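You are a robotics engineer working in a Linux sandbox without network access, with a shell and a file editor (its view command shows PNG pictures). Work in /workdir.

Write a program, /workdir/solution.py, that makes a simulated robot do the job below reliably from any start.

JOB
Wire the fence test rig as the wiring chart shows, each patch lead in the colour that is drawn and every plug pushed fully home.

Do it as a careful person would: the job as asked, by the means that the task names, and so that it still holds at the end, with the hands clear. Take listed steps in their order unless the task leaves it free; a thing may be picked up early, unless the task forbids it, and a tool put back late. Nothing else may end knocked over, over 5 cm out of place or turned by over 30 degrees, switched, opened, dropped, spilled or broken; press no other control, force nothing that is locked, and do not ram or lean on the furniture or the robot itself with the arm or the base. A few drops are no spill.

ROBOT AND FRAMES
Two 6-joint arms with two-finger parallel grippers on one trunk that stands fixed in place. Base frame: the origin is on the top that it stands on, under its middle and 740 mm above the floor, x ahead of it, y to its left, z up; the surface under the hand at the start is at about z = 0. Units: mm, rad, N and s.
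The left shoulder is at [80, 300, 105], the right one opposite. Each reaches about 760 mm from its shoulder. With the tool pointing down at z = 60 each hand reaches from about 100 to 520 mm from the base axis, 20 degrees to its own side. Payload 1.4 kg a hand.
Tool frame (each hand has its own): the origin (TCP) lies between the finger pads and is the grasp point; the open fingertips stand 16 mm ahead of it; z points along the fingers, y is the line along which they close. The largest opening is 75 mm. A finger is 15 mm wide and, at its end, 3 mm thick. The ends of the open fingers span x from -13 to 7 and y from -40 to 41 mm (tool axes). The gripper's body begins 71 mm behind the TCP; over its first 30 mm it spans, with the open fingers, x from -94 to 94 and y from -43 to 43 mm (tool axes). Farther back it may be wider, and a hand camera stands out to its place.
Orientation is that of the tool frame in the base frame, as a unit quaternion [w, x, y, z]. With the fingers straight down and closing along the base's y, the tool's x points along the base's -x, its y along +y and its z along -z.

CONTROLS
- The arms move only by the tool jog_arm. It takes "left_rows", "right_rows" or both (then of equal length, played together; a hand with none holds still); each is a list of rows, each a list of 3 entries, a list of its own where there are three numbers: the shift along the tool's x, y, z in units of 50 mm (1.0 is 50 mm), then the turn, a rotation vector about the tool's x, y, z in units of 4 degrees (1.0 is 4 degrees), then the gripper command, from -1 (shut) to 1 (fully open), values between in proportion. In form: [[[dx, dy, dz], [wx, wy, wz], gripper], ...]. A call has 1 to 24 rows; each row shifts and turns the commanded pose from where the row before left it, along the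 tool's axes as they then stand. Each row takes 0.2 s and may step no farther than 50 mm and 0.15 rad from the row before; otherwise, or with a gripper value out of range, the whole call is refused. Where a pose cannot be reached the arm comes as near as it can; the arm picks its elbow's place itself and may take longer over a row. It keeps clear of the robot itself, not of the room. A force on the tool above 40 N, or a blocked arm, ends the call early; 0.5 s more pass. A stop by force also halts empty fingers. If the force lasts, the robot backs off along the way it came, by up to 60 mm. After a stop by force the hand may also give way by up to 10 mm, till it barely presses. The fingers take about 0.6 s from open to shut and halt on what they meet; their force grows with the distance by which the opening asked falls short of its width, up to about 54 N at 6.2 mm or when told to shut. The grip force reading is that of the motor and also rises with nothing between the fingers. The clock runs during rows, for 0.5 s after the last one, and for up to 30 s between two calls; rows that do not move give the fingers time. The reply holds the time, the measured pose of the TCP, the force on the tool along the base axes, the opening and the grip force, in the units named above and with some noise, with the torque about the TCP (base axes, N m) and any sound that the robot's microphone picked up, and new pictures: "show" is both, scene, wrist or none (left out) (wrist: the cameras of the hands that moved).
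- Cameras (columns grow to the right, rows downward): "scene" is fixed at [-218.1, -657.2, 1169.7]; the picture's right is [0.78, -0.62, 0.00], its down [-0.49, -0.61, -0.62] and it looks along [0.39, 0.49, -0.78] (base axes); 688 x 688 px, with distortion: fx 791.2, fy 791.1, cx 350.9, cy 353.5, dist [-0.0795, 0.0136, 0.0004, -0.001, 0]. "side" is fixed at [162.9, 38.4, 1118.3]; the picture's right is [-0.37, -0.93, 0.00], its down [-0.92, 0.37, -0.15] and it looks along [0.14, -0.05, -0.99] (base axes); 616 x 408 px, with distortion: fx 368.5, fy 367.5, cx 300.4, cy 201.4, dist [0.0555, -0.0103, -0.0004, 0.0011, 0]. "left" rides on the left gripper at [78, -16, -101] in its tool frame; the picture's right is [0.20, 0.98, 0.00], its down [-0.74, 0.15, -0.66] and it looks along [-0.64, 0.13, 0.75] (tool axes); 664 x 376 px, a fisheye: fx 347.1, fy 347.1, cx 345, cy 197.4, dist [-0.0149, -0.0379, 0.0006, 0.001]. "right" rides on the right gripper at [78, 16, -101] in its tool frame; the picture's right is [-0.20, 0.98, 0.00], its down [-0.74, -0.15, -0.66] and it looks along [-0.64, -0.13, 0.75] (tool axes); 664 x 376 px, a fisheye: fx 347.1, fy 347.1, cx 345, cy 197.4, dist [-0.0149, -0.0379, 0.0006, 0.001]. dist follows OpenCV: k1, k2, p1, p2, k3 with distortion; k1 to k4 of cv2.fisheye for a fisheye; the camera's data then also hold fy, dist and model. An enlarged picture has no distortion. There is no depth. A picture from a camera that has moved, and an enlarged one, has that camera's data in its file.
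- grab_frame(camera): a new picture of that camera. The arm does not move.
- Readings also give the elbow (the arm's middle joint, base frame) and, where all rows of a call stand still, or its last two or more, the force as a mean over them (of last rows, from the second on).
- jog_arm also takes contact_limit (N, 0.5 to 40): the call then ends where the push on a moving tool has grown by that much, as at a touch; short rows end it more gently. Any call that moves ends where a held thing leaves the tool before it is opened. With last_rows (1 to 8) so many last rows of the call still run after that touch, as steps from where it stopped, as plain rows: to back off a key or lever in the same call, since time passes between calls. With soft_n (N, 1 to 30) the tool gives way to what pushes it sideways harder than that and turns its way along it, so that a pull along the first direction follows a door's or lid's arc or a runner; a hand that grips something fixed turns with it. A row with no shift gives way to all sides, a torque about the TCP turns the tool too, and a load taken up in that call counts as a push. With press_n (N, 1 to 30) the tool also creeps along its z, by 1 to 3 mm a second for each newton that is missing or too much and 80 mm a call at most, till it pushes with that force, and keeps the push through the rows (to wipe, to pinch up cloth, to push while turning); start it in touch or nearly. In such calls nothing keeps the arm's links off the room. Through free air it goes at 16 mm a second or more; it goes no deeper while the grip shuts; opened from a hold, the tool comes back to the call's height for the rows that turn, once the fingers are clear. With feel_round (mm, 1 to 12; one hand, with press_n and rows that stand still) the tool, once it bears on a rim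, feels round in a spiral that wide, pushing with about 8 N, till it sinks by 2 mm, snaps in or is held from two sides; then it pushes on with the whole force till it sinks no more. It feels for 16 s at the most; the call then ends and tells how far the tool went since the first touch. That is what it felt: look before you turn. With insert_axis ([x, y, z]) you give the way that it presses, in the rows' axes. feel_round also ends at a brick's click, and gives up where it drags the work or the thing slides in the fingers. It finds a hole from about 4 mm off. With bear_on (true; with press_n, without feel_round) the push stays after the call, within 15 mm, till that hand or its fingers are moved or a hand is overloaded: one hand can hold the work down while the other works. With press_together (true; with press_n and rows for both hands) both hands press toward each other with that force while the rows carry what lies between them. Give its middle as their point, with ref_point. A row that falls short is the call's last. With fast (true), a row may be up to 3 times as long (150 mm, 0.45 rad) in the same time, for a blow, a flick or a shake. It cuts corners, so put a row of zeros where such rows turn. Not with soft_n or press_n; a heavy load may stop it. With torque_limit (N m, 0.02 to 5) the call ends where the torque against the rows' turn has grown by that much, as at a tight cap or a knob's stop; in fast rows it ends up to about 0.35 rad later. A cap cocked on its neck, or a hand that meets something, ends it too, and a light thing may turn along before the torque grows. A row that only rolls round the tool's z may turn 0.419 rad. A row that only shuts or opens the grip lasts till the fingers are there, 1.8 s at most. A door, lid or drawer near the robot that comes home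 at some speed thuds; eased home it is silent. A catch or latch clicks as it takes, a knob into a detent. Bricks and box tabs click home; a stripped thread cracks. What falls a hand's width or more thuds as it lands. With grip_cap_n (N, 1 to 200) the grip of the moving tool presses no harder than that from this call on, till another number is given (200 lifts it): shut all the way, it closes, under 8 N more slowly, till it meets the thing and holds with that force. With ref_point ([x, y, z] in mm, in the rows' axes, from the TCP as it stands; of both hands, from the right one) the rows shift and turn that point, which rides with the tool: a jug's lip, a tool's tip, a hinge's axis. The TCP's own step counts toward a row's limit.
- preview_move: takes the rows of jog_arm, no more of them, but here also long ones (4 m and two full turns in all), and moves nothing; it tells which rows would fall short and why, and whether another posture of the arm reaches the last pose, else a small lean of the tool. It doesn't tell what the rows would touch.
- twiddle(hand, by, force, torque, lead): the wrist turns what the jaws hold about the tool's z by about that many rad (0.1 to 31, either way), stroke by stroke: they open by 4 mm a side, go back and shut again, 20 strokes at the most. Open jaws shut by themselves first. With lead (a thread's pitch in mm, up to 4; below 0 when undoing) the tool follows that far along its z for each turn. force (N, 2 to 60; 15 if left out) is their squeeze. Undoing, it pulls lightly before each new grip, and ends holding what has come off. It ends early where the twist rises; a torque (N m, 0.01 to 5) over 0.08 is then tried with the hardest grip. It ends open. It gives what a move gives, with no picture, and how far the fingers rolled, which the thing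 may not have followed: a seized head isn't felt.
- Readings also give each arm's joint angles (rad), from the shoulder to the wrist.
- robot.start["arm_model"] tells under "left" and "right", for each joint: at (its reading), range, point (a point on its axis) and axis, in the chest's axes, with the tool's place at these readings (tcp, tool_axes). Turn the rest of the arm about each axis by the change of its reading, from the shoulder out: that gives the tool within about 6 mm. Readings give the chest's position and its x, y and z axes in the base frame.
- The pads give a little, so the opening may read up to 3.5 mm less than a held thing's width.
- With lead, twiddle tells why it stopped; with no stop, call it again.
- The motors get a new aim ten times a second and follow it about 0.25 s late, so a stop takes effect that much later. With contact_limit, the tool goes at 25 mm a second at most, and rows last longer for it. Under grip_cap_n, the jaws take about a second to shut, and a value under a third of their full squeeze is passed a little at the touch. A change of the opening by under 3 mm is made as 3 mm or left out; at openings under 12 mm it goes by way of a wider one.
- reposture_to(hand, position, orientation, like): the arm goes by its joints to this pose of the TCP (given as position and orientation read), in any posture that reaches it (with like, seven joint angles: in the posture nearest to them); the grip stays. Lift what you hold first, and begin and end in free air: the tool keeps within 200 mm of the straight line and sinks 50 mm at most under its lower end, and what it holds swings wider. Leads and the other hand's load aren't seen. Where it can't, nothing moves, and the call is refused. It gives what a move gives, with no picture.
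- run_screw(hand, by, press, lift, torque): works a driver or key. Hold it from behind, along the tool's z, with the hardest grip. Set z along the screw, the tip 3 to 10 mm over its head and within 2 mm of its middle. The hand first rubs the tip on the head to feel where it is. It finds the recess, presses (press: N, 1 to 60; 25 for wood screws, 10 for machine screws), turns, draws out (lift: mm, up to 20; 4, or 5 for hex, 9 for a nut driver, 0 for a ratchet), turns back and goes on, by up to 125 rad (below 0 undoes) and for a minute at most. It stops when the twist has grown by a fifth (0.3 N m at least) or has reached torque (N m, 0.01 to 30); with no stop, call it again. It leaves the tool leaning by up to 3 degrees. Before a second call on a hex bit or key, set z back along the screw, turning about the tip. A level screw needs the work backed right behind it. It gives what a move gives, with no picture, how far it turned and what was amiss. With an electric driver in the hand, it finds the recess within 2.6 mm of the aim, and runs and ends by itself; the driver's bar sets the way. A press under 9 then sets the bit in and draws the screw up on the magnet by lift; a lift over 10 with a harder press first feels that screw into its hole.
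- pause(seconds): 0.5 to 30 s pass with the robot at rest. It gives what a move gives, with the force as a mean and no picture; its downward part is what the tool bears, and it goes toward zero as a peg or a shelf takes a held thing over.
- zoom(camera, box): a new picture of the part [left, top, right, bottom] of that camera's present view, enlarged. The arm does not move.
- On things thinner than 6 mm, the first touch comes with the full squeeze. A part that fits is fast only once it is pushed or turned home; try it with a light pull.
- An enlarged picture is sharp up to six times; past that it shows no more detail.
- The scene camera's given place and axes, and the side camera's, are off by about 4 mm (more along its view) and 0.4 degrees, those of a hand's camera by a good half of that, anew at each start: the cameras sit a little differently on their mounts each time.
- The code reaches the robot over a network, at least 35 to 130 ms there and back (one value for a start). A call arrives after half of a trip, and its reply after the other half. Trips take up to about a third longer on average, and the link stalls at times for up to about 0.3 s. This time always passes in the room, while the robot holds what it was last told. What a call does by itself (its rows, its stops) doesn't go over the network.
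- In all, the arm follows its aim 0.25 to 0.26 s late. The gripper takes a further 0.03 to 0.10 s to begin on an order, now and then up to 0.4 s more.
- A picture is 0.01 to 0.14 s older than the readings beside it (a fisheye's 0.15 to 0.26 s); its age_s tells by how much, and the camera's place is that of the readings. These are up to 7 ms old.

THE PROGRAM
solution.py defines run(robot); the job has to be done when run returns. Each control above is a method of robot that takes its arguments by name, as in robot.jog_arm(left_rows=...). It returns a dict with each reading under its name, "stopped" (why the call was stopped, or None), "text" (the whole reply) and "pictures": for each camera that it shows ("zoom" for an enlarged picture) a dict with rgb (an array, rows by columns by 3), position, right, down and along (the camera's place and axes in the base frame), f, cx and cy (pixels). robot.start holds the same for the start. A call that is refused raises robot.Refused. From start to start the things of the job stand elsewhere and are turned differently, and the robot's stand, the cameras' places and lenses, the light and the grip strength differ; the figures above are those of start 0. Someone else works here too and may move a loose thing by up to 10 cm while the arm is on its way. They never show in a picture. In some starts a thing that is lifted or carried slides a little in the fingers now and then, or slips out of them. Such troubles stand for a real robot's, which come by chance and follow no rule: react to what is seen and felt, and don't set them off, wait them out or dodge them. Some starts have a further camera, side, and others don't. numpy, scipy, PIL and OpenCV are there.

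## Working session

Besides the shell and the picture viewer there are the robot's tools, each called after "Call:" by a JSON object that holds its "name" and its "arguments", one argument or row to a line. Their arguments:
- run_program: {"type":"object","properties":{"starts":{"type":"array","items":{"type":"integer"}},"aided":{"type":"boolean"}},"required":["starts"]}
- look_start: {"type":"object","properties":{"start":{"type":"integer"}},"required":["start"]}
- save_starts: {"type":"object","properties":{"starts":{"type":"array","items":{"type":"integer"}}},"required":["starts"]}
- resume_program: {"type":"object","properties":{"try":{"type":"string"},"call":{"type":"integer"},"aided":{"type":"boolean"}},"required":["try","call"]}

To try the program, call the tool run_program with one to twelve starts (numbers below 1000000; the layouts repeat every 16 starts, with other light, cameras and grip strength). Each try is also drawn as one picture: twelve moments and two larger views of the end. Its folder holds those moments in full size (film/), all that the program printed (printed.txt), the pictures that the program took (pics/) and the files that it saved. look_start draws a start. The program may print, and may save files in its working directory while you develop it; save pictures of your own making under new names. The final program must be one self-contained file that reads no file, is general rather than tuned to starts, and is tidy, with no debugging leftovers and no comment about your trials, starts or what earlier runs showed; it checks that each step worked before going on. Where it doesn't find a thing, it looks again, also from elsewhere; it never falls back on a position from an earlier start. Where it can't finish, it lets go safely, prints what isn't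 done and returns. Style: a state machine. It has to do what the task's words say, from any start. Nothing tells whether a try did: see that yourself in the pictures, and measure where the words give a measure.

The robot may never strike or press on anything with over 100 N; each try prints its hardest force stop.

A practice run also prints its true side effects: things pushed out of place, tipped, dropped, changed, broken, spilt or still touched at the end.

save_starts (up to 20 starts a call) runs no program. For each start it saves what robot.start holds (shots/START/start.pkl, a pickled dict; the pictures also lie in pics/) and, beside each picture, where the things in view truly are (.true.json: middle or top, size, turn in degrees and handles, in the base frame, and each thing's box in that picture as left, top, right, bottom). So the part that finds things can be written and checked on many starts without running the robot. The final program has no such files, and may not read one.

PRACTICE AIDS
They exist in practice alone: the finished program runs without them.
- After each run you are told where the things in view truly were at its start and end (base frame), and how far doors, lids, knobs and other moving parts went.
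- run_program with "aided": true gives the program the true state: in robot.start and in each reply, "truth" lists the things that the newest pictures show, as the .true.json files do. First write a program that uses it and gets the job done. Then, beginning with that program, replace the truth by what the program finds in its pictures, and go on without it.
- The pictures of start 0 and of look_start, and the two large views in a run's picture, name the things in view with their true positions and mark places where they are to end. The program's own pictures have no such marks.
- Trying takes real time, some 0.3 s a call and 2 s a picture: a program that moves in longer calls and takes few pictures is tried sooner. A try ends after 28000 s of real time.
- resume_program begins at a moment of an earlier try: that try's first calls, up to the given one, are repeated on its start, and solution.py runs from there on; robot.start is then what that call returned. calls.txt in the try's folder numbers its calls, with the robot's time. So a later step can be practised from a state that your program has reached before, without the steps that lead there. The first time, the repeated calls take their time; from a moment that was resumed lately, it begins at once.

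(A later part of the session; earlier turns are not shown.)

```bash
cd /workdir; cat src/m6_plan.py
```

```text
# ---------------------------------------------------------------- pairing the plugs and choosing the next move

PLUGGING_TILT = math.radians(40.)  # of the fingers, so that the hand stays clear of the boxes
PICK_OPENING, HOVER = 27., 27.
SEATED = 15.  # depth of the pin in a socket
LONGEST_SPAN = 262.  # between a lead's plugs; beyond it one drags the other


@dataclasses.dataclass(eq=False)
class Lead:
    """Each end is a loose Plug or a socket's name; the cable turns anticlockwise from the first to the second."""
    colour: str
    ends: list
    path: np.ndarray = None

    @property
    def loose(self):
        return [k for k, end in enumerate(self.ends) if isinstance(end, Plug)]


@dataclasses.dataclass
class Move:
    """Takes one end of a lead to its socket or, if a spot is given, to that spot on the bench."""
    lead: Lead
    end: int
    socket: str
    hand: str
    tilt: float = PLUGGING_TILT
    backward: bool = False
    spot: np.ndarray = None

    @property
    def plug(self):
        return self.lead.ends[self.end]


def grasp_pose(plug, tilt=PLUGGING_TILT, backward=False, lift=0.8):
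    """Tool pose round a lying plug, with the fingertips that far above its underside."""
    heading = plug.heading + math.pi * backward
    rot = tool_axes(heading, tilt)
    position = plug.position - level(heading) * (3. + 8. * tilt / PLUGGING_TILT)
    position[2] += lift - REST_HEIGHT - (rot @ FINGERTIP)[2]
    return position, rot


def holding_pose(held, position, heading):
    """Tool pose that holds a plug level, with its middle at a position."""
    pin = held.axes[:, 0]
    up = unit(np.cross(pin, [0., 1., 0.]))
    up *= -np.sign(up[2])
    rot = turn(UP * heading) @ np.array([pin, np.cross(up, pin), up])
    return position - rot @ held.position, rot


def plugging_pose(held, rig, hole, offset):
    """Tool pose with the held pin's tip at an offset (rig axes) from a hole."""
    return holding_pose(held, hole + rig.axes @ (np.array(offset, float) - [PIN_END, 0., 0.]), rig.heading)


def end_point(rig, end):
    """Where the cable leaves a loose plug, or the plug in a socket."""
    return end.at(-RELIEF_END) if isinstance(end, Plug) else rig.socket(end) - 35 * rig.axes[:, 0]


def pairings(bench, colour, plugs, known, all_seen):
    """Ways to join two ends by a cable, as (cost, Lead): by tracing it, or as they were joined before."""
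    rig, options = bench.calibration.rig, []
    started = [lead for lead in known if len(lead.loose) == 1]
    anchors = [lead.ends[1 - lead.loose[0]] for lead in started]
    for index, plug in enumerate(plugs):
        others = plugs[index + 1:]
        goals = [(end_point(rig, other), other.heading, 1.) for other in others]
        goals += [(end_point(rig, name) + 12 * rig.axes[:, 0], rig.heading, 4.) for name in anchors]
        traces = bench.trace(colour, end_point(rig, plug), plug.heading + math.pi, goals) if goals else []
        for other, trace in zip(others, traces):
            cost, path = trace or (99., None)
            steps = np.diff(path, axis=0) if trace else np.ones((2, 2))
            clockwise = wrap(np.diff(np.arctan2(steps[:, 1], steps[:, 0]))).sum() < 0
            options.append((cost, Lead(colour, [other, plug] if clockwise else [plug, other], path)))
            for lead, ends in itertools.product(known, ([plug, other], [other, plug])):
                if len(lead.loose) == 2:
                    moved = sum(((a.position - b.position) ** 2).sum() for a, b in zip(ends, lead.ends))
                    options.append((6. + moved / 15. ** 2, Lead(colour, ends, path if cost < 25 else lead.path)))
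        for lead, name, trace in zip(started, anchors, traces[len(others):]):
            cost, path = trace or (99., None)
            moved = ((plug.position - lead.ends[lead.loose[0]].position) ** 2).sum()
            within = np.linalg.norm(end_point(rig, plug) - end_point(rig, name)) < CABLE_LENGTH + 10
            ends = [plug if isinstance(end, Plug) else end for end in lead.ends]
            options.append((min(cost, 6. + moved / 15. ** 2, 18. + cost / 50 if within and all_seen else 99.),
                            Lead(colour, ends, path if cost < 40 else None)))
    return options


def find_leads(bench, colour, known):
    """The leads of one colour that still have a loose end."""
    wires = [wire for wire in CHART if wire[2] == colour]
    missing = sum(name not in bench.filled for wire in wires for name in wire[:2])
    untouched = sum(not set(wire) & set(bench.filled) for wire in wires)
    plugs = sorted(bench.plugs(colour), key=lambda plug: -plug.score)[:missing + 2] if missing else []
    options = pairings(bench, colour, plugs, [lead for lead in known if lead.colour == colour], len(plugs) == missing)
    options = [(22. - cost - 10 * sum(max(0., 1.1 - lead.ends[k].score) for k in lead.loose), lead)
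               for cost, lead in options]

    def best(rest, room):
        if not rest:
            return 0., []
        gain, lead = rest[0]
        left = room - (len(lead.loose) == 2)
        more, leads = best([option for option in rest[1:] if not set(option[1].ends) & set(lead.ends)], left)
        return max((gain + more if left >= 0 else -1., [lead] + leads), best(rest[1:], room), key=lambda way: way[0])

    return best([option for option in options if option[0] > 0], untouched)[1]


def arch(rig, wire):
    """Roughly where the cable of a finished wire will lie."""
    left, right = SOCKETS[wire[0]][0], SOCKETS[wire[1]][0]
    angles = np.linspace(0., math.pi, 80)
    across = (left + right) / 2 - (right - left) / 2 * np.sign(np.cos(angles)) * np.abs(np.cos(angles)) ** 0.8
    curves = [np.stack([-35. - depth * np.sin(angles) ** 0.8, -across, 0 * across], 1) for depth in range(60, 180, 4)]
    return rig.to_base(min(curves, key=lambda curve: abs(
        np.linalg.norm(np.diff(curve, axis=0), axis=1).sum() - CABLE_LENGTH + 12)))


class Planner:
    """Chooses which plug goes where next, and with which hand."""

    def __init__(self, cell, bench):
        self.cell, self.bench, self.setbacks = cell, bench, []

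    @property
    def rig(self):
        return self.cell.calibration.rig

    def troubles(self, plug):
        """How often an attempt on the plug that lies here has failed."""
        return sum(np.linalg.norm(place - plug.position) < 18 for place in self.setbacks)

    def assign(self, leads):
        """The wire for each lead: the one it has begun, else the least way from where it lies."""
        wires = {}
        for colour in COLOURS:
            free = [wire for wire in CHART if wire[2] == colour and not set(wire) & set(self.cell.filled)]
            fresh = [lead for lead in leads if lead.colour == colour and len(lead.loose) == 2]
            wires.update(zip(fresh, min(itertools.permutations(free, len(fresh)), key=lambda order: sum(
                (self.rig.along(end.position) - SOCKETS[name][0]) ** 2
                for lead, wire in zip(fresh, order) for end, name in zip(lead.ends, wire)))))
        for lead in leads:
            if len(lead.loose) == 1:
                wires[lead] = next(wire for wire in CHART if lead.ends[1 - lead.loose[0]] in wire)
        return wires

    def crowding(self, plug):
        """The cost of what lies across a plug, or where the fingers have to go."""
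        sides = [self.bench.clutter(plug.around(np.arange(-22, 19, 2), (side * 14, side * 16))) for side in (-1, 1)]
        top = plug.around(np.arange(-12, 11, 1), (-1.5, 0, 1.5))
        across = max(self.bench.value(colour, top).reshape(-1, 3).mean(1).max()
                     for colour in COLOURS if colour != plug.colour)
        return (40. * np.clip(2 * across - 0.7, 0, 1) + 20. * min(side.max() for side in sides) ** 2
                + 12. * sum(side.mean() for side in sides))

    def burden(self, lead, leads):
        """How many times other loose leads lie over this one."""
        count = 0
        for other in leads:
            if other.colour != lead.colour and other.path is not None and lead.path is not None:
                fine = [np.linspace(path[:-1], path[1:], 4, endpoint=False).reshape(-1, 2)
                        for path in (lead.path, other.path)]
                shared = fine[0][cKDTree(fine[1]).query(fine[0])[0] < 1.3]
                if len(shared):
                    count += self.bench.value(other.colour, shared).mean() > self.bench.value(lead.colour, shared).mean()
        return count

    def covering(self, wire, lead, leads):
        """The cost of laying a wire's cable over the plugs of other loose leads."""
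        curve = arch(self.rig, wire)[:, :2]
        gaps = [np.linalg.norm(curve - other.ends[k].at(-4.)[:2], axis=1).min()
                for other in leads if other is not lead for k in other.loose]
        return sum(22. * math.exp(-0.5 * (gap / 28.) ** 2) for gap in gaps)

    def can_grasp(self, hand, plug, tilt=PLUGGING_TILT, backward=False):
        position, rot = grasp_pose(plug, tilt, backward)
        return all(self.cell.reach(hand, position + UP * rise, rot, PICK_OPENING, 3.) is not None
                   for rise in (0., HOVER))

    def plugging_hand(self, plug, socket):
        """A hand that can take this plug straight to a socket, or None."""
        held, hole = plug.into(*grasp_pose(plug)), self.rig.socket(socket)
        for hand in HANDS if plug.position[1] + hole[1] > 0 else HANDS[::-1]:
            if self.can_grasp(hand, plug) and all(
                    self.cell.reach(hand, *plugging_pose(held, self.rig, hole, (depth, 0, 0)), 14., 1.) is not None
                    for depth in (-12., SEATED)):
                return hand
        return None

    def spots(self, along):
        """Places on the bench for a plug, the clear ones near that distance along the rig first."""
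        spots = []
        for depth, shift in itertools.product(range(55, 220, 12), range(-72, 73, 12)):
            spot = Plug('', self.rig.to_base([-depth, -along - shift, REST_HEIGHT]), self.rig.axes)
            near = self.bench.clutter(spot.around(np.arange(-24, 31, 2), np.arange(-14, 15, 2))).mean()
            wide = self.bench.clutter(spot.around(np.arange(-45, 41, 3), np.arange(-27, 28, 3))).mean()
            before = min([99.] + [abs(along + shift - SOCKETS[name][0]) for name in self.cell.filled])
            spots.append((300 * near + 100 * wide + 0.15 * abs(shift) + 0.05 * abs(depth - 110)
                          + 30 * (before < 30 and depth < 110) + 20 * self.troubles(spot), spot))
        return [spot for _, spot in sorted(spots, key=lambda entry: entry[0])]

    def shift_move(self, lead, end, socket, along):
        """A move that lays a plug down straight, near that distance along the rig; or None."""
        plug = lead.ends[end]
        hands = HANDS if self.rig.to_base([0., -along, 0.])[1] > 0 else HANDS[::-1]
        grips = [grip for grip in itertools.product((PLUGGING_TILT, 0.35, 0.), (False, True), hands)
                 if self.can_grasp(grip[2], plug, *grip[:2])]
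        for spot in self.spots(along)[:60] if grips else []:
            for tilt, backward, hand in grips:
                if self.can_grasp(hand, spot, tilt, backward) and any(self.can_grasp(each, spot) for each in HANDS):
                    return Move(lead, end, socket, hand, tilt, backward, spot.position)
        return None

    def choose(self, leads):
        """The best next move, or None."""
        options = []
        for lead, wire in self.assign(leads).items():
            fresh = len(lead.loose) == 2
            shared = 8. * self.burden(lead, leads) + self.covering(wire, lead, leads) if fresh else -70.
            for end in lead.loose:
                plug, other, way = lead.ends[end], end_point(self.rig, lead.ends[1 - end]), 2 * end - 1
                socket = wire[end] if fresh else next(name for name in wire[:2] if name not in self.cell.filled)
                cost = shared + self.crowding(plug) + 30. * self.troubles(plug)
                cost += 0.5 * self.crowding(lead.ends[1 - end]) if fresh else 0.
                span = np.linalg.norm(end_point(self.rig, socket) - other)
                lead_over = (SOCKETS[socket][0] - self.rig.along(other)) * way
                if not fresh or (lead_over > 22 and span < LONGEST_SPAN):
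                    options.append((cost + max(0., span - 100) / 25 * fresh, lead, end, socket, None))
                    options.append((cost + 25., lead, end, socket, SOCKETS[socket][0]))
                else:
                    along = self.rig.along(other) + way * np.clip(lead_over, 50., LONGEST_SPAN - 50)
                    progress = abs(along - self.rig.along(plug.position))
                    options.append((cost + 30. - 0.1 * min(progress, 150.), lead, end, socket, along))
        for _, lead, end, socket, along in sorted(options, key=lambda option: option[0]):
            hand = self.plugging_hand(lead.ends[end], socket) if along is None else None
            move = Move(lead, end, socket, hand) if hand else along is not None and self.shift_move(lead, end, socket, along)
            if move:
                return move
        return None
```

```bash
cd /workdir; cat src/m7_job.py
```

```text
# ---------------------------------------------------------------- the job, as a state machine

class State(enum.Enum):
    CALIBRATE = enum.auto()
    SURVEY = enum.auto()
    CHOOSE = enum.auto()
    INSPECT = enum.auto()
    GRASP = enum.auto()
    AIM = enum.auto()
    SEEK = enum.auto()
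    PRESS = enum.auto()
    RELEASE = enum.auto()
    LAY_DOWN = enum.auto()
    RECOVER = enum.auto()
    FINISH = enum.auto()
    DONE = enum.auto()


class Job:
    """One method for each state; each returns the next state."""
    SEARCH_POSES = [  # of the left hand (x, y, z, heading, tilt), mirrored for the right
        (240, 130, 140, -0.3, 0.5), (260, 60, 120, -0.1, 0.45), (220, 220, 170, -0.6, 0.5), (200, 120, 170, 0., 0.6),
        (280, 100, 150, 0.3, 0.4), (280, 100, 150, -0.7, 0.4)]
    CALIBRATION_POSES = [  # of the left hand (distance from the rig, y, z, heading, tilt, roll)
        (190, 40, 90, -0.5, 0.7, -0.43), (110, 40, 90, 0., 0., 0.), (110, 170, 90, -0.5, 0.35, 0.43),
        (270, 170, 160, 0., 0.7, -0.43), (110, 170, 90, 0.5, 0.7, -0.43), (110, 170, 90, 0.5, 0.7, 0.43),
        (110, 300, 90, -0.5, 0.7, -0.43), (90, 250, 70, 0., 0.7, 0.)]
    ENOUGH = 0.55  # a view's worth at which the bench is seen well

    def __init__(self, robot):
        self.cell = Cell(robot)
        self.calibration = self.cell.calibration
        self.bench = self.planner = self.move = self.arm = self.hole = self.line = None
        self.posts, self.leads = [], []
        self.moves = self.searches = self.unseen = self.recoveries = self.attempts = 0

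    @property
    def rig(self):
        return self.calibration.rig

    def run(self, state=State.CALIBRATE):
        while state is not State.DONE:
            try:
                state = getattr(self, state.name.lower())()
            except (Blocked, self.cell.robot.Refused) as trouble:
                print('%s: %s' % (state.name.lower(), trouble))
                self.recoveries += 1
                state = State.DONE if state is State.FINISH else State.RECOVER

    # -------- getting to know the rig

    def calibrate(self):
        if not all(self.find_rig(arm) and self.calibrate_arm(arm) for arm in self.cell.arms.values()):
            print('The rig was not found.')
            return State.FINISH
        for view in list(self.calibration.sightings):
            self.calibration.note(view, measure_sockets(view, self.calibration.rig, 3.))
        self.calibration.solve()
        self.bench = Bench(self.calibration, self.cell.filled)
        self.planner = Planner(self.cell, self.bench)
        for hand, depth, y, heading in itertools.product(HANDS, range(70, 360, 70), range(-60, 570, 90), (-0.9, 0., 0.9)):
            position = np.array([self.rig.origin[0] - depth, y * self.cell.arms[hand].side, 160.])
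            q = self.cell.reach(hand, position, tool_axes(heading, 0.1), 0., 25.)
            if q is not None:
                worth = self.bench.worth(self.cell.imagine(hand, q, 0.), Bench.COARSE)
                self.posts.append((hand, q, position, cv2.erode(worth, np.ones((3, 3)))))
        return State.SURVEY

    def find_rig(self, arm):
        """Looks about until this arm's camera has seen the charge controller twice."""
        count = 0
        for x, y, z, heading, tilt in self.SEARCH_POSES:
            q = self.cell.reach(arm.hand, np.array([x, y * arm.side, z]), tool_axes(heading * arm.side, tilt),
                                WIDE_OPEN, 20.)
            if q is not None and count < 2:
                self.cell.travel(arm, q)
                view = self.cell.look(arm)
                self.calibration.note(view, find_controller(view))
                count += view in self.calibration.sightings
        if count:
            if self.calibration.rig is None:
                self.calibration.guess_rig()
            self.calibration.solve(1.5)
        return count > 0

    def calibrate_arm(self, arm):
        """Measures the sockets from many sides, and the fingertips in the same pictures."""
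        calibration = self.calibration
        views = [view for view in calibration.sightings if view.hand == arm.hand]
        for view in views:
            calibration.note(view, measure_sockets(view, calibration.rig, 8.))
        calibration.solve(0.3)
        for distance, y, z, heading, tilt, roll in self.CALIBRATION_POSES:
            rot = tool_axes(heading * arm.side, 0.) @ turn([-roll * arm.side, 0., 0.]) @ turn([0., -tilt, 0.])
            face = calibration.rig.socket('BAT -')[0]
            choices = [self.cell.reach(arm.hand, np.array([face - distance - back, y * arm.side, z + back / 2]), rot,
                                       WIDE_OPEN, 30.) for back in (0., 25., 50.)]
            for q in [q for q in choices if q is not None][:1]:
                self.cell.travel(arm, q)
                views.append(self.cell.look(arm))
                calibration.note(views[-1], measure_sockets(views[-1], calibration.rig, 10.))
                calibration.solve(0.3)
        tips = [find_fingertip([calibration.place(view) for view in views], side) for side in (-1, 1)]
        calibration.fingertips += [(arm.hand,) + tip for tip in tips if tip is not None]
        return calibration.solve(0.3) < 0.02 and sum(view in calibration.sightings for view in views) >= 4

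    # -------- finding the leads

    def survey(self):
        """Takes pictures from above until the parts of the bench that may have changed are seen."""
        grid, posts = Bench.grid(Bench.COARSE), list(self.posts)
        depth, along = self.rig.to_rig(grid)[..., 0], self.rig.along(grid)
        wanted = np.where((depth > -250) & (depth < 0) & (along > -160) & (along < 830), 1., 0.4)
        random = np.random.default_rng(self.moves + self.searches)
        luck = list(random.uniform(1. if self.searches < 2 else 0.5, 1., len(posts)))
        while posts:
            quality = cv2.resize(self.bench.quality, grid.shape[1::-1], interpolation=cv2.INTER_AREA)
            need = wanted * (1 - quality / 0.6)
            gains = np.array([(need * np.maximum(np.minimum(worth, self.ENOUGH) - quality, 0)).sum()
                              for _, _, _, worth in posts])
            if gains.max() < (3.5 if self.searches else 11.):
                break
            ways = np.array([np.linalg.norm(self.cell.arms[hand].pose[0] - position) + 300 * self.cell.arms[hand].parked
                             for hand, _, position, _ in posts])
            best = int(np.argmax(gains * luck / (1 + ways / 700)))
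            (hand, q, _, _), _ = posts.pop(best), luck.pop(best)
            try:
                self.cell.travel(self.cell.arms[hand], q, 0.)
            except NoWay:
                continue
            self.bench.add(self.steadied(self.cell.look(self.cell.arms[hand])))
        return State.CHOOSE

    def steadied(self, view):
        """Uses the sockets in a view to better the calibration and the view's own pose."""
        sockets = measure_sockets(view, self.rig, 7., self.cell.filled)
        if len(sockets) > 2 and len(self.calibration.sightings) < 44:
            self.calibration.note(view, sockets)
            self.calibration.solve(rounds=2)
        self.calibration.refine(view, sockets)
        return view

    def choose(self):
        """Pairs the plugs up and picks the next move; looks harder first if some have gone missing."""
        if len(self.cell.filled) == len(SOCKETS) or self.moves >= 60:
            return State.FINISH
        found = [lead for colour in COLOURS for lead in find_leads(self.bench, colour, self.leads)]
        anchored = {end for lead in found for end in lead.ends}
        lost = [lead for lead in self.leads if len(lead.loose) == 1 and lead.ends[1 - lead.loose[0]] not in anchored]
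        unseen = len(SOCKETS) - len(self.cell.filled) - sum(len(lead.loose) for lead in found)
        self.move = self.planner.choose(found) if unseen <= self.unseen or self.searches > 1 else None
        if self.move is None:
            self.searches += 1
            if self.searches > 1:
                self.bench.forget()
            return State.SURVEY if self.searches <= 4 else State.FINISH
        self.leads, self.arm, self.unseen = found + lost, self.cell.arms[self.move.hand], unseen
        self.moves, self.searches, self.attempts = self.moves + 1, 0, 0
        return State.INSPECT

    def disturbed(self):
        """Forgets the stretch of the bench that the present move may have changed."""
        move = self.move
        points = [end_point(self.rig, end) for end in move.lead.ends] + [self.arm.pose[0]]
        points += [] if move.lead.path is None else [np.r_[point, 0.] for point in move.lead.path]
        along = self.rig.along(np.array(points))
        self.bench.forget(along.min() - 50, along.max() + 50)

    def setback(self, what):
        print('%s %s plug' % (what, self.move.plug.colour))
        self.planner.setbacks.append(self.move.plug.position)
        self.disturbed()
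        return State.SURVEY

    # -------- picking a plug up

    def inspect(self):
        """Hovers over the plug and measures how it lies."""
        move, arm = self.move, self.arm
        position, rot = grasp_pose(move.plug, move.tilt, move.backward)
        self.cell.travel(arm, self.cell.reach(arm.hand, position + HOVER * UP, rot, PICK_OPENING, 0.), PICK_OPENING)
        arm.settle(position + HOVER * UP, rot)
        view = self.cell.look(arm, move.plug.around((-30, 0, 32), (-21, 21)))
        plug = fit_plug(view, move.plug, (3.5, 3., 2., 0.2, 0.06, 0.09))
        if plug.score < 0.55 or not shows_colour(view, plug):
            return self.setback('Could not make out a')
        plug.position[2] = max(REST_HEIGHT, plug.position[2] - 1.2)
        move.lead.ends[move.end] = plug
        return State.GRASP

    def grasp(self):
        move, arm = self.move, self.arm
        position, rot = grasp_pose(move.plug, move.tilt, move.backward, 0.8 + 3.7 * (self.planner.troubles(move.plug) % 2))
        arm.slide(position + 19 * UP, rot, 2)
        arm.slide(position, rot, 4, 2)
        lying = move.plug.into(*arm.pose)
        arm.grip(0.)
        if not self.holding():
            arm.grip(PICK_OPENING - 4)
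            arm.slide(position + HOVER * UP, rot, 3)
            return self.setback('Got no clean hold of a')
        pin = unit(lying.axes[:, 0] * [1, 0, 1])
        arm.held = Plug(lying.colour, lying.position * [1, 0, 1], np.array([pin, [0, 1, 0], np.cross(pin, [0, 1, 0])]).T)
        return State.AIM if move.spot is None else State.LAY_DOWN

    def holding(self):
        return 12.2 < self.arm.width < 15.2

    # -------- plugging it in

    def tip(self):
        """The held pin's tip from the hole, in the rig's axes."""
        return (self.arm.held.out_of(*self.arm.pose).at(PIN_END) - self.hole) @ self.rig.axes

    def joints_at(self, offset):
        return self.arm.joints_for(*plugging_pose(self.arm.held, self.rig, self.hole, offset))

    def aim(self):
        """Holds the pin before the socket and measures both in one picture."""
        arm, name = self.arm, self.move.socket
        self.attempts += 1
        self.hole = self.rig.socket(name) if self.attempts == 1 else self.hole
        pose = plugging_pose(arm.held, self.rig, self.hole, (-10., 0., 0.))
        goal = self.cell.reach(arm.hand, *pose, 14., 3.)
        if self.attempts > 6 or goal is None or self.cell.reach(
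                arm.hand, *plugging_pose(arm.held, self.rig, self.hole, (SEATED, 0., 0.)), 14., 1.) is None:
            return State.LAY_DOWN
        if self.attempts == 1:
            self.cell.travel(arm, goal)
        else:
            arm.slide(*pose, 3, 0)
        arm.settle(*pose)
        if not self.holding():
            return State.RECOVER
        names = sorted(SOCKETS, key=lambda other: (abs(SOCKETS[other][0] - SOCKETS[name][0]), other in self.cell.filled))[:2]
        guess = arm.held.out_of(*arm.pose)
        view = self.cell.look(arm, np.vstack([centre + box_corners((0,), (-15, 15), (-15, 15)) for centre in (
            guess.at(-BODY_HALF), self.rig.socket(names[0]), self.rig.socket(names[1]))]))
        plug = fit_plug(view, guess, (3., 0.6, 3., 0.2, 0.12, 0.015))
        if plug.score < 0.5:
            return State.AIM
        arm.held, self.hole = plug.into(view.tcp, view.tool), self.rig.socket(name) + socket_shift(view, self.rig, names, plug)
        turned = np.linalg.norm(turn_vector(plugging_pose(arm.held, self.rig, self.hole, 0 * UP)[1] @ pose[1].T))
        return State.SEEK if np.linalg.norm(self.tip()[1:]) < 5. and turned < 0.06 else State.AIM

    def seek(self):
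        """Wipes the pin lightly over the socket in a spiral, and feels whether it has sunk in."""
        wide = 3.2 + 0.4 * self.attempts
        self.arm.glide([self.joints_at((depth, 0., 0.)) for depth in (-8., -6., -4., -4.)])
        offsets = [(-2., 0., 0.), (0., 0., 0.), (1., 0., 0.)] + [
            (1., radius * math.cos(0.9 * k), radius * math.sin(0.9 * k)) for k, radius in enumerate(np.linspace(0.6, wide, 21))]
        self.arm.glide([self.joints_at(offset) for offset in offsets], [0., 0., 1.] + [2.] * 21)
        self.cell.heard, self.line = '', self.tip()[1:]
        if self.push((10., 10., 2), (10., 10., 2)) and self.tip()[0] > 5.:
            return State.PRESS
        return self.draw_back()

    def push(self, *strokes):
        """Moves the pin along the socket's axis by strokes of (depth, force, rows). False if it was stopped."""
        commands = [self.arm.aim]
        for depth, force, rows in strokes:
            q = self.joints_at(np.r_[depth, self.line])
            commands += list(np.linspace(commands[-1], q + self.arm.push_offset(q, force), rows + 1)[1:])
        return self.arm.send(commands[1:])

    def draw_back(self):
        self.push((5., 0., 2), (-6., -3., 3), (-12., 0., 2), (-12., 0., 1))
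        return State.AIM if self.holding() else State.RECOVER

    def press(self):
        """Pushes and eases off, each time harder, until the plug has snapped home."""
        for force in (26., 30., 34.):
            ran = self.push((12., force, 4), (12., force, 2), (SEATED, 0., 5), (SEATED, 0., 1))
            if 'snap' in self.cell.heard or ran and self.tip()[0] > SEATED - 1.2:
                return State.RELEASE
            if not ran or self.tip()[0] < 5.:
                break
        return self.draw_back()

    def release(self):
        """Lets go and checks in a picture that the plug sits flush; if not, takes hold again."""
        arm, move = self.arm, self.move
        guess, (position, rot) = arm.held.out_of(*arm.pose), arm.pose
        arm.grip(24.)
        view = self.cell.look(arm, guess.at(-BODY_HALF) + box_corners((0, 27), (-16, 16), (-16, 16)))
        plug = fit_plug(view, guess, (3., 1.5, 1.5, 0.2, 0.04, 0.04))
        if plug.score > 0.6 and self.rig.to_rig(plug.at(BODY_HALF))[0] < -3. and self.attempts < 4:
            arm.grip(0.)
            arm.held, self.attempts, self.cell.heard = plug.into(view.tcp, view.tool), self.attempts + 1, ''
            return State.PRESS if self.holding() else State.RECOVER
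        arm.held = None
        arm.slide(position + 30 * UP - 5 * self.rig.axes[:, 0], rot, 3, 0)
        self.cell.filled.append(move.socket)
        self.disturbed()
        move.lead.ends[move.end] = move.socket
        return State.SURVEY

    # -------- putting things down

    def lay_down(self):
        """Lays the held plug on the move's spot, or on a clear one nearby."""
        arm, move = self.arm, self.move
        spots = [spot.position for spot in self.planner.spots(self.rig.along(arm.pose[0]))]
        for spot in spots if move.spot is None else [move.spot] + spots:
            position, rot = holding_pose(arm.held, spot + 1.5 * UP, self.rig.heading)
            position[2] = max(position[2], 1. - (rot @ FINGERTIP)[2])
            over = self.cell.reach(arm.hand, position + 20 * UP, rot, PICK_OPENING, 4.)
            if over is not None and self.cell.reach(arm.hand, position, rot, PICK_OPENING, 4.) is not None:
                self.cell.travel(arm, over)
                arm.slide(position, rot, 4)
                break
        laid, arm.held = arm.held.out_of(*arm.pose), None
        arm.grip(PICK_OPENING)
        position, rot = arm.pose
        arm.slide(position + HOVER * UP, rot, 3, 0)
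        self.disturbed()
        move.lead.ends[move.end] = laid
        return State.SURVEY

    def recover(self):
        """After a drop or a stop: lets go safely and looks at the whole bench anew."""
        if self.bench is None or self.recoveries > 12:
            return State.FINISH
        self.bench.forget()
        if self.arm is not None and self.arm.held is not None:
            if self.holding():
                self.move.spot = None
                return State.LAY_DOWN
            print('Lost hold of a %s plug' % self.arm.held.colour)
            self.arm.held = None
            self.arm.grip(PICK_OPENING)
        return State.SURVEY

    def finish(self):
        for arm in self.cell.arms.values():
            if not arm.parked:
                self.cell.park(arm)
        undone = ['%s to %s (%s)' % wire for wire in CHART if not set(wire[:2]) <= set(self.cell.filled)]
        print('Not wired: ' + '; '.join(undone) if undone else 'The rig is wired as the chart shows.')
        return State.DONE


def run(robot):
    Job(robot).run()
```

```bash
cd /workdir; cat src/m3_bench.py src/m4_fit.py
```

```text
# ---------------------------------------------------------------- the bench and the leads on it

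COLOURS = ('red', 'black', 'green', 'yellow')
PLUG_RADIUS, BODY_HALF, PIN_END, RELIEF_END = 7.5, 13.5, 28.5, 21.5  # from the middle of the plug's body
REST_HEIGHT = 6.9  # of a plug's axis when it lies on the bench
CABLE_LENGTH = 353.


@dataclasses.dataclass(eq=False)
class Plug:
    """A plug's pose: the middle of its body, and axes whose first one points along the pin."""
    colour: str
    position: np.ndarray
    axes: np.ndarray
    score: float = 0.

    @property
    def heading(self):
        return math.atan2(self.axes[1, 0], self.axes[0, 0])

    def at(self, along):
        return self.position + along * self.axes[:, 0]

    def around(self, along, across):
        """A level grid of points about the plug."""
        return self.position + box_corners(along, across, (0.,)) @ turn(UP * self.heading).T

    def into(self, origin, axes):
        return Plug(self.colour, (self.position - origin) @ axes, axes.T @ self.axes, self.score)

    def out_of(self, origin, axes):
        return Plug(self.colour, origin + axes @ self.position, axes @ self.axes, self.score)


def arm_capsules(calibration, hand, q):
    """An arm as capsules (end, end, radius): pedestal, upper arm, forearm, wrist, gripper, fingers, camera."""
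    tcp, tool, _, points = calibration.links(hand, q)
    return [(points[0] * [1, 1, 0], points[1], 55.), (points[1], points[2], 50.), (points[2], points[3], 48.),
            (points[3], points[5], 55.), (points[5], tcp + tool @ [-35, 0, -70], 75.),
            (tcp + tool @ [-35, 0, -70], tcp, 45.), (tcp + tool @ [-20, 0, -115], tcp + tool @ [90, 0, -110], 35.)]


POLE = [(0 * UP, 25 * UP, 55.), (0 * UP, 1200 * UP, 22.)]  # capsules: the foot and the shaft of the robot's mast


def segment_gap(a0, a1, b0, b1):
    """Least distance between segments (broadcasts over leading axes)."""
    u, v, w = a1 - a0, b1 - b0, a0 - b0
    uu, uv, vv, uw, vw = [(p * q).sum(-1) for p, q in ((u, u), (u, v), (v, v), (u, w), (v, w))]
    s = np.clip((uv * vw - vv * uw) / np.maximum(uu * vv - uv * uv, 1e-6), 0, 1)
    t = np.clip((uv * s + vw) / np.maximum(vv, 1e-6), 0, 1)
    s = np.clip((uv * t - uw) / np.maximum(uu, 1e-6), 0, 1)
    return np.linalg.norm(w + s[..., None] * u - t[..., None] * v, axis=-1)


def likeness(rgb):
    """How much each pixel looks like each colour of lead, from 0 to 1; rgb is 1 for the bare bench."""
    tints = colour_maps(rgb * 140.)
    maps = {colour: np.clip((tint - 0.2) / 0.6, 0, 1) for colour, tint in tints.items()}
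    maps['red'] = maps['red'] * (1 - np.clip(tints['yellow'] - 0.4, 0, 1))
    maps['black'] = np.clip((0.74 - rgb.max(-1)) / 0.26, 0, 1) * (1 - np.maximum.reduce(list(maps.values())))
    return maps


class Bench:
    """The bench from above at 1 mm a cell, pieced together from views; the robot is at the bottom."""
    FAR, LEFT, SHAPE, HEIGHT = 570., 656., (512, 1344), 5.
    COARSE = 16

    def __init__(self, calibration, filled):
        self.calibration, self.filled = calibration, filled
        self.rgb = np.ones(self.SHAPE + (3,), np.float32)
        self.quality = np.zeros(self.SHAPE, np.float32)
        self.maps, self.sighted = likeness(self.rgb), []

    @classmethod
    def cell(cls, points):
        return np.stack([cls.LEFT - points[..., 1], cls.FAR - points[..., 0]], -1)

    @classmethod
    def grid(cls, step=1):
        rows, columns = np.mgrid[:cls.SHAPE[0] // step, :cls.SHAPE[1] // step] * step + (step - 1) / 2
        return np.stack([cls.FAR - rows, cls.LEFT - columns, np.full(rows.shape, cls.HEIGHT)], -1)

    def in_zone(self, points):
        """Whether points lie on the bench, before the boxes or beside them."""
        depth, along = self.calibration.rig.to_rig(points)[..., 0], self.calibration.rig.along(points)
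        return (along > -240) & (along < 915) & (depth < np.where((along < -30) | (along > 715), 90, -2))

    def out_of_sight(self, view, points):
        """Whether a box, a seated plug or an arm stands between a view and these points."""
        rig = self.calibration.rig
        blocked = sample(view.hidden_by_hand(0.012).astype(np.float32), view.pixels(points), 1.) > 0
        origin = rig.to_rig(view.origin)
        rays = rig.to_rig(points) - origin + 1e-9
        for low, high in obstacles(self.filled):
            near, far = (low - 2 - origin) / rays, (high + 2 - origin) / rays
            blocked |= np.minimum(near, far).max(-1) < np.minimum(np.maximum(near, far).min(-1), 1.)
        for hand in HANDS:
            capsules = arm_capsules(self.calibration, hand, view.postures[hand])
            foot = capsules[0][0]
            blocked |= (np.abs(points - foot)[..., :2] < [48, 112]).all(-1)
            for a, b, radius in capsules[:3] + POLE[:1] if hand == view.hand else capsules:
                blocked |= segment_gap(view.origin, points, a, b) < radius
        return blocked

    def worth(self, view, step):
        """How well a view shows each cell of a coarser grid: 0 where hidden, more for near and steep."""
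        points = self.grid(step)
        rays = points - view.origin
        distance = np.linalg.norm(rays, axis=-1)
        steepness = -rays[..., 2] / distance
        shown = (steepness > 0.45) & view.shows(points, 4) & self.in_zone(points)
        shown[shown] = ~self.out_of_sight(view, points[shown])
        return np.where(shown, steepness ** 2 * 300. / distance, 0.).astype(np.float32)

    def add(self, view):
        """Takes in a view: its plugs, and its pixels where they are the best so far."""
        quality = cv2.resize(self.worth(view, 4), self.SHAPE[::-1], interpolation=cv2.INTER_NEAREST)
        valid = cv2.erode((quality > 0).astype(np.uint8), np.ones((3, 3), np.uint8))
        if valid.sum() < 5000:
            return
        rgb = sample(view.rgb, view.pixels(self.grid()))
        rgb /= np.median(rgb[valid > 0], 0)
        grey = cv2.resize(rgb.min(-1) * valid, None, fx=0.25, fy=0.25, interpolation=cv2.INTER_AREA)
        light = cv2.morphologyEx(grey, cv2.MORPH_CLOSE, np.ones((11, 11), np.uint8))
        light = blur(light, 1.5) / np.maximum(blur((light > 0).astype(np.float32), 1.5), 0.01)
        rgb /= np.maximum(cv2.resize(light, self.SHAPE[::-1]), 0.45)[..., None]
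        rgb[valid == 0] = 1.
        inside = np.minimum(cv2.distanceTransform(valid, cv2.DIST_L2, 3), 25.) / 25.
        quality = blur(quality, 3.) * inside
        for colour, image in likeness(rgb).items():
            for plug in self.detect(colour, image):
                whole = (sample(valid, self.cell(plug.around(np.arange(-27, 14, 4), (-4, 0, 4)))) > 0).mean() > 0.85
                if whole and unit(view.origin - plug.position)[2] > 0.58:
                    self.sighted.append((float(sample(quality, self.cell(plug.position))), plug))
        better = quality > self.quality
        self.rgb[better], self.quality[better] = rgb[better], quality[better]
        self.maps = likeness(self.rgb)

    def forget(self, low=-1e4, high=1e4):
        """Drops what is known of a stretch of the bench, measured along the rig."""
        along = self.calibration.rig.along
        stale = np.abs(along(self.grid()) - (low + high) / 2) < (high - low) / 2
        self.rgb[stale], self.quality[stale] = 1., 0.
        self.sighted = [(quality, plug) for quality, plug in self.sighted if not low < along(plug.position) < high]
        self.maps = likeness(self.rgb)

    def value(self, colour, points):
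        return sample(self.maps[colour], self.cell(points))

    def clutter(self, points):
        """1 where a lead lies, 0 on the bare bench, in between where unseen."""
        unseen = sample(self.quality, self.cell(points)) == 0
        return np.maximum.reduce([self.value(colour, points) for colour in COLOURS] + [0.4 * unseen])

    @classmethod
    def detect(cls, colour, image):
        """The plugs in a map of one colour."""
        parts = [(box_corners(np.arange(-11, 12, 2), (-5, -2.5, 0, 2.5, 5)), 1.),  # body
                 (box_corners(np.arange(-28, -15, 2), (-1.5, 0, 1.5)), 0.35),  # strain relief and cable
                 (box_corners(np.arange(-10, 11, 4), (-12, 12)), -0.3),  # beside the body
                 (box_corners((-21, -19, 19, 21), (-7, 7)), -0.3),  # off its corners
                 (box_corners((19, 21, 23, 26, 29, 32, 35), (-3, 0, 3)), -0.25)]  # round the bare pin
        thick = cv2.distanceTransform((blur(image, 1.) > 0.5).astype(np.uint8), cv2.DIST_L2, 5)
        rows, columns = np.nonzero((thick[::2, ::2] > 4.2) & (cv2.dilate(thick, np.ones((31, 31)))[::2, ::2] < 17))
        if not len(rows):
            return []
        places = np.stack([cls.FAR - 2. * rows, cls.LEFT - 2. * columns], 1)
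        headings = np.radians(np.arange(0, 360, 7.5))
        spin = np.array([turn(UP * heading)[:2, :2].T for heading in headings])

        def rate(at):
            return sum(weight * sample(image, cls.cell(at[:, None, None] + part @ spin)).mean(-1)
                       for part, weight in parts)

        scores = np.vstack([rate(places[k:k + 200]) for k in range(0, len(places), 200)])
        found = []
        while scores.max() > 0.8 and len(found) < 16:
            index, way = np.unravel_index(scores.argmax(), scores.shape)
            near = (np.linalg.norm(places - places[index], axis=1) < 5)[:, None] & (
                np.abs(wrap(headings - headings[way])) < 0.3)
            weights = np.exp((scores - scores.max()) / 0.02) * near
            heading = np.angle((weights.sum(0) * np.exp(1j * headings)).sum())
            middle = weights.sum(1) @ places / weights.sum()
            found.append(Plug(colour, np.r_[middle, REST_HEIGHT], turn(UP * heading), float(scores.max())))
            local = (places - middle) @ spin[way].T
            scores[(np.abs(local[:, 0]) < 24) & (np.abs(local[:, 1]) < 11)] = 0
        return found

    def plugs(self, colour):
        """The loose plugs of one colour, each as its best view showed it."""
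        found = []
        for quality, plug in sorted(self.sighted, key=lambda entry: -entry[1].score - 0.3 * entry[0]):
            outdone = quality < 0.65 * sample(self.quality, self.cell(plug.position)) and plug.score < 1.2
            if plug.colour == colour and not outdone and not any(
                    (np.abs((plug.position - other.position) @ other.axes)[:2] < [25, 13]).all() for other in found):
                found.append(plug)
        return found

    def trace(self, colour, start, heading, goals, step=5., beam=400):
        """Follows a cable from a point. Gives (cost, path) or None for each goal: (point, heading, looseness)."""
        others = np.maximum.reduce([self.maps[c] for c in COLOURS if c != colour])
        width = cv2.distanceTransform((self.maps[colour] > 0.5).astype(np.uint8), cv2.DIST_L2, 3)
        price = 1 - np.clip(blur(self.maps[colour], 1.) * 1.25, 0, 1) + 0.04 * np.clip(width - 4, 0, 5)
        price = np.minimum(price, 1 - 0.65 * cv2.dilate(others, np.ones((3, 3))))
        price = np.where(self.quality > 0, price, 0.3).astype(np.float32) * 2.5
        bends = np.radians([-24, -16, -10, -5, 0, 5, 10, 16, 24])
        paths, angle, bend = np.array(start, float)[None, None, :2], np.array([heading]), np.zeros(1)
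        cost, results = np.zeros(1), [None] * len(goals)
        for count in range(1, int(1.2 * CABLE_LENGTH / step)):
            parent, choice = np.divmod(np.arange(len(cost) * len(bends)), len(bends))
            angle, smooth = angle[parent] + bends[choice], bend[parent]
            move = step * np.stack([np.cos(angle), np.sin(angle)], 1)
            ends = paths[parent, -1] + move
            cost = (cost[parent] + 2. * bends[choice] ** 2 + 4. * (bends[choice] - smooth) ** 2
                    + (sample(price, self.cell(ends), 1.) + sample(price, self.cell(ends - move / 2), 1.)) / 2)
            order = np.argsort(cost)
            state = np.round(np.c_[ends / 3., angle / 0.2]).astype(np.int64)[order] @ [1 << 24, 1 << 12, 1]
            keep = order[np.sort(np.unique(state, return_index=True)[1])[:beam]]
            paths = np.concatenate([paths[parent[keep]], ends[keep, None]], 1)
            angle, cost, bend = angle[keep], cost[keep], (0.6 * smooth + 0.4 * bends[choice])[keep]
            for index, (point, arrival, looseness) in enumerate(goals):
                gap = np.linalg.norm(paths[:, -1] - point[:2], axis=1) / looseness
                misses = (gap / 4) ** 2 + (wrap(angle - arrival) / 0.4) ** 2 / looseness
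                total = cost + misses + ((count * step - CABLE_LENGTH) / 22) ** 2 / looseness
                best = total.argmin()
                if gap[best] < 14 and (results[index] is None or total[best] < results[index][0]):
                    results[index] = (float(total[best]), paths[best])
        return results


# ---------------------------------------------------------------- a plug seen from close by

def plug_edges(eye):
    """Points on the edges that show from an eye point (plug frame): places, directions and weights."""
    def ring(along, radius, count):
        angles = (np.arange(count) + 0.5) * 2 * math.pi / count
        return np.stack([np.full(count, along), radius * np.cos(angles), radius * np.sin(angles)], 1)

    corners = ring(0., PLUG_RADIUS, 8)
    lit = unit(corners + np.roll(corners, 1, 0)) @ eye > REST_HEIGHT  # facet k lies before corner k
    lines = []
    for end in (-BODY_HALF, BODY_HALF):
        rim, end_lit = ring(end, PLUG_RADIUS - 0.1, 8), eye[0] / end > 1
        lines += [(rim[k - 1], rim[k], 4, 1.) for k in range(8) if lit[k] or end_lit]
    lines += [(corners[k] - [BODY_HALF, 0, 0], corners[k] + [BODY_HALF, 0, 0], 6, 1. if lit[k] != lit[k - 7] else 0.6)
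              for k in range(8) if lit[k] or lit[k - 7]]
    if eye[0] < -BODY_HALF:
        foot = ring(-BODY_HALF, 4.1, 12)
        lines += [(foot[k - 1], foot[k], 1, 0.8) for k in range(12) if foot[k] @ eye > -1.5 * np.linalg.norm(eye[1:])]
    places = [a + (b - a) * (k + 0.5) / count for a, b, count, _ in lines for k in range(count)]
    directions = [unit(b - a) for a, b, count, _ in lines for _ in range(count)]
    return np.array(places), np.array(directions), np.array([w for _, _, count, w in lines for _ in range(count)])


def picture_edges(view, scale):
    """Edge pixels and their unit normals; scale is the picture's pixels per mm."""
    smooth = np.log(blur(view.rgb, max(1., 0.12 * scale)) + 25.)
    dx, dy = cv2.Sobel(smooth, cv2.CV_32F, 1, 0), cv2.Sobel(smooth, cv2.CV_32F, 0, 1)
    strength = np.hypot(dx, dy)
    channel = strength.argmax(-1)[..., None]
    dx, dy = np.take_along_axis(dx, channel, -1)[..., 0], np.take_along_axis(dy, channel, -1)[..., 0]
    gain = 100. / max(np.median(strength.max(-1)), 0.004)
    dx16, dy16 = [np.clip(d * gain, -2e4, 2e4).astype(np.int16) for d in (dx, dy)]
    rows, columns = np.nonzero(cv2.Canny(dx16, dy16, 170, 330, L2gradient=True))
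    return np.stack([columns, rows], 1).astype(float), unit(np.stack([dx[rows, columns], dy[rows, columns]], 1))


def fit_plug(view, guess, spread, tries=120):
    """Fits the plug's shape to an enlarged picture.

    `spread` is the doubt about the guess, in its own axes: three shifts, then three turns.
    The result's score is the share of its edges that the picture bears out.
    """
    scale = view.focal[0] / np.linalg.norm(guess.position - view.origin)
    places, directions, weights = plug_edges((view.origin - guess.position) @ guess.axes)
    pixels = view.pixels(guess.position + places @ guess.axes.T)
    shown = sample(view.hidden_by_hand(0.).astype(np.float32), pixels, 1.) < 0.5
    edges, normals = picture_edges(view, scale)
    if shown.sum() < 25 or len(edges) < 50:
        return Plug(guess.colour, guess.position, guess.axes, 0.)
    places, directions, weights = places[shown], directions[shown], weights[shown] / weights[shown].sum()

    def keys(at, normal):
        x, y = normal[..., 0], normal[..., 1]
        return np.concatenate([at / scale, 1.6 * np.stack([x * x - y * y, 2 * x * y], -1)], -1)

    tree, spread = cKDTree(keys(edges, normals)), np.asarray(spread, float)
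    to_camera, offset = view.axes.T @ guess.axes, (guess.position - view.origin) @ view.axes
    poses = np.random.default_rng(0).normal(size=(tries, 6)) * spread * np.linspace(0., 1.3, tries)[:, None]
    for reach in (2.5, 2., 1.5, 1.2, 0.9, 0.7, 0.5, 0.4, 0.3, 0.25, 0.25, 0.25):
        turns = Rotation.from_rotvec(poses[:, 3:]).as_matrix().transpose(0, 2, 1)
        arms = places @ turns
        local = (arms + poses[:, None, :3]) @ to_camera.T + offset
        flat = local[..., :2] / local[..., 2:]
        along = directions @ turns @ to_camera.T
        normal = unit(along[..., :2] - flat * along[..., 2:])[..., ::-1] * [1., -1.]
        at = flat * view.focal + view.centre
        distance, nearest = tree.query(keys(at, normal), distance_upper_bound=2 * reach + 0.8)
        residual = ((at - edges[np.minimum(nearest, len(edges) - 1)]) * normal).sum(-1) / scale
        support = np.where(np.isfinite(distance), np.exp(-0.5 * (residual / reach) ** 2), 0.) * weights
        slope = np.concatenate([normal, -(normal * flat).sum(-1, keepdims=True)], -1) @ to_camera
        slope = slope * view.focal[0] / scale / local[..., 2:]
        jac = np.concatenate([slope, np.cross(arms, slope)], -1)
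        weighted = (jac * support[..., None]).transpose(0, 2, 1) * 30. / reach ** 2
        merit = support.sum(1) - 0.008 * ((poses / spread) ** 2).sum(1)
        poses = poses - np.linalg.solve(weighted @ jac + np.diag(spread ** -2.),
                                        weighted @ residual[..., None] + (poses / spread ** 2)[..., None])[..., 0]
    best = merit.argmax()
    return Plug(guess.colour, guess.position + guess.axes @ poses[best, :3], guess.axes @ turn(poses[best, 3:]),
                float(support[best].sum()))


def shows_colour(view, plug):
    """Whether the picture has the plug's colour where its body is."""
    rgb = sample(view.rgb, view.pixels(plug.position + box_corners(np.arange(-10, 11, 2), (-3, 0, 3), (0, 3))))
    tints = {colour: np.median(tint) for colour, tint in colour_maps(rgb).items()}
    if max(tints.values()) > 0.3:
        return max(tints, key=tints.get) == plug.colour
    return plug.colour == 'black' and np.median(rgb) < 0.8 * np.percentile(view.rgb.min(-1), 85)


def socket_shift(view, rig, names, plug):
    """How far these sockets' rims show from where they are expected, behind a held plug."""
    corners = view.pixels(plug.position + box_corners((-BODY_HALF, BODY_HALF), (-7, 7), (-7, 7)) @ plug.axes.T)
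    hidden = view.hidden_by_hand(0.).astype(np.uint8)
    cv2.fillConvexPoly(hidden, cv2.convexHull(np.nan_to_num(corners).astype(np.int32)), 1)
    shift = np.zeros(2)
    for reach, tolerance in ((3.5, 0.5), (1., 0.25)):
        spokes, offsets = map(np.concatenate, zip(*[rim_points(view, rig, name, shift, reach, hidden) for name in names]))
        if len(offsets) < 14:
            return 0 * UP
        change, inliers = fit_rim(spokes, offsets, tolerance, False)
        shift = shift + change[:2]
    firm = np.linalg.eigvalsh(spokes[inliers].T @ spokes[inliers])[0] > 1.5
    return rig.axes @ np.r_[0., shift] if firm and inliers.sum() >= 14 else 0 * UP
```

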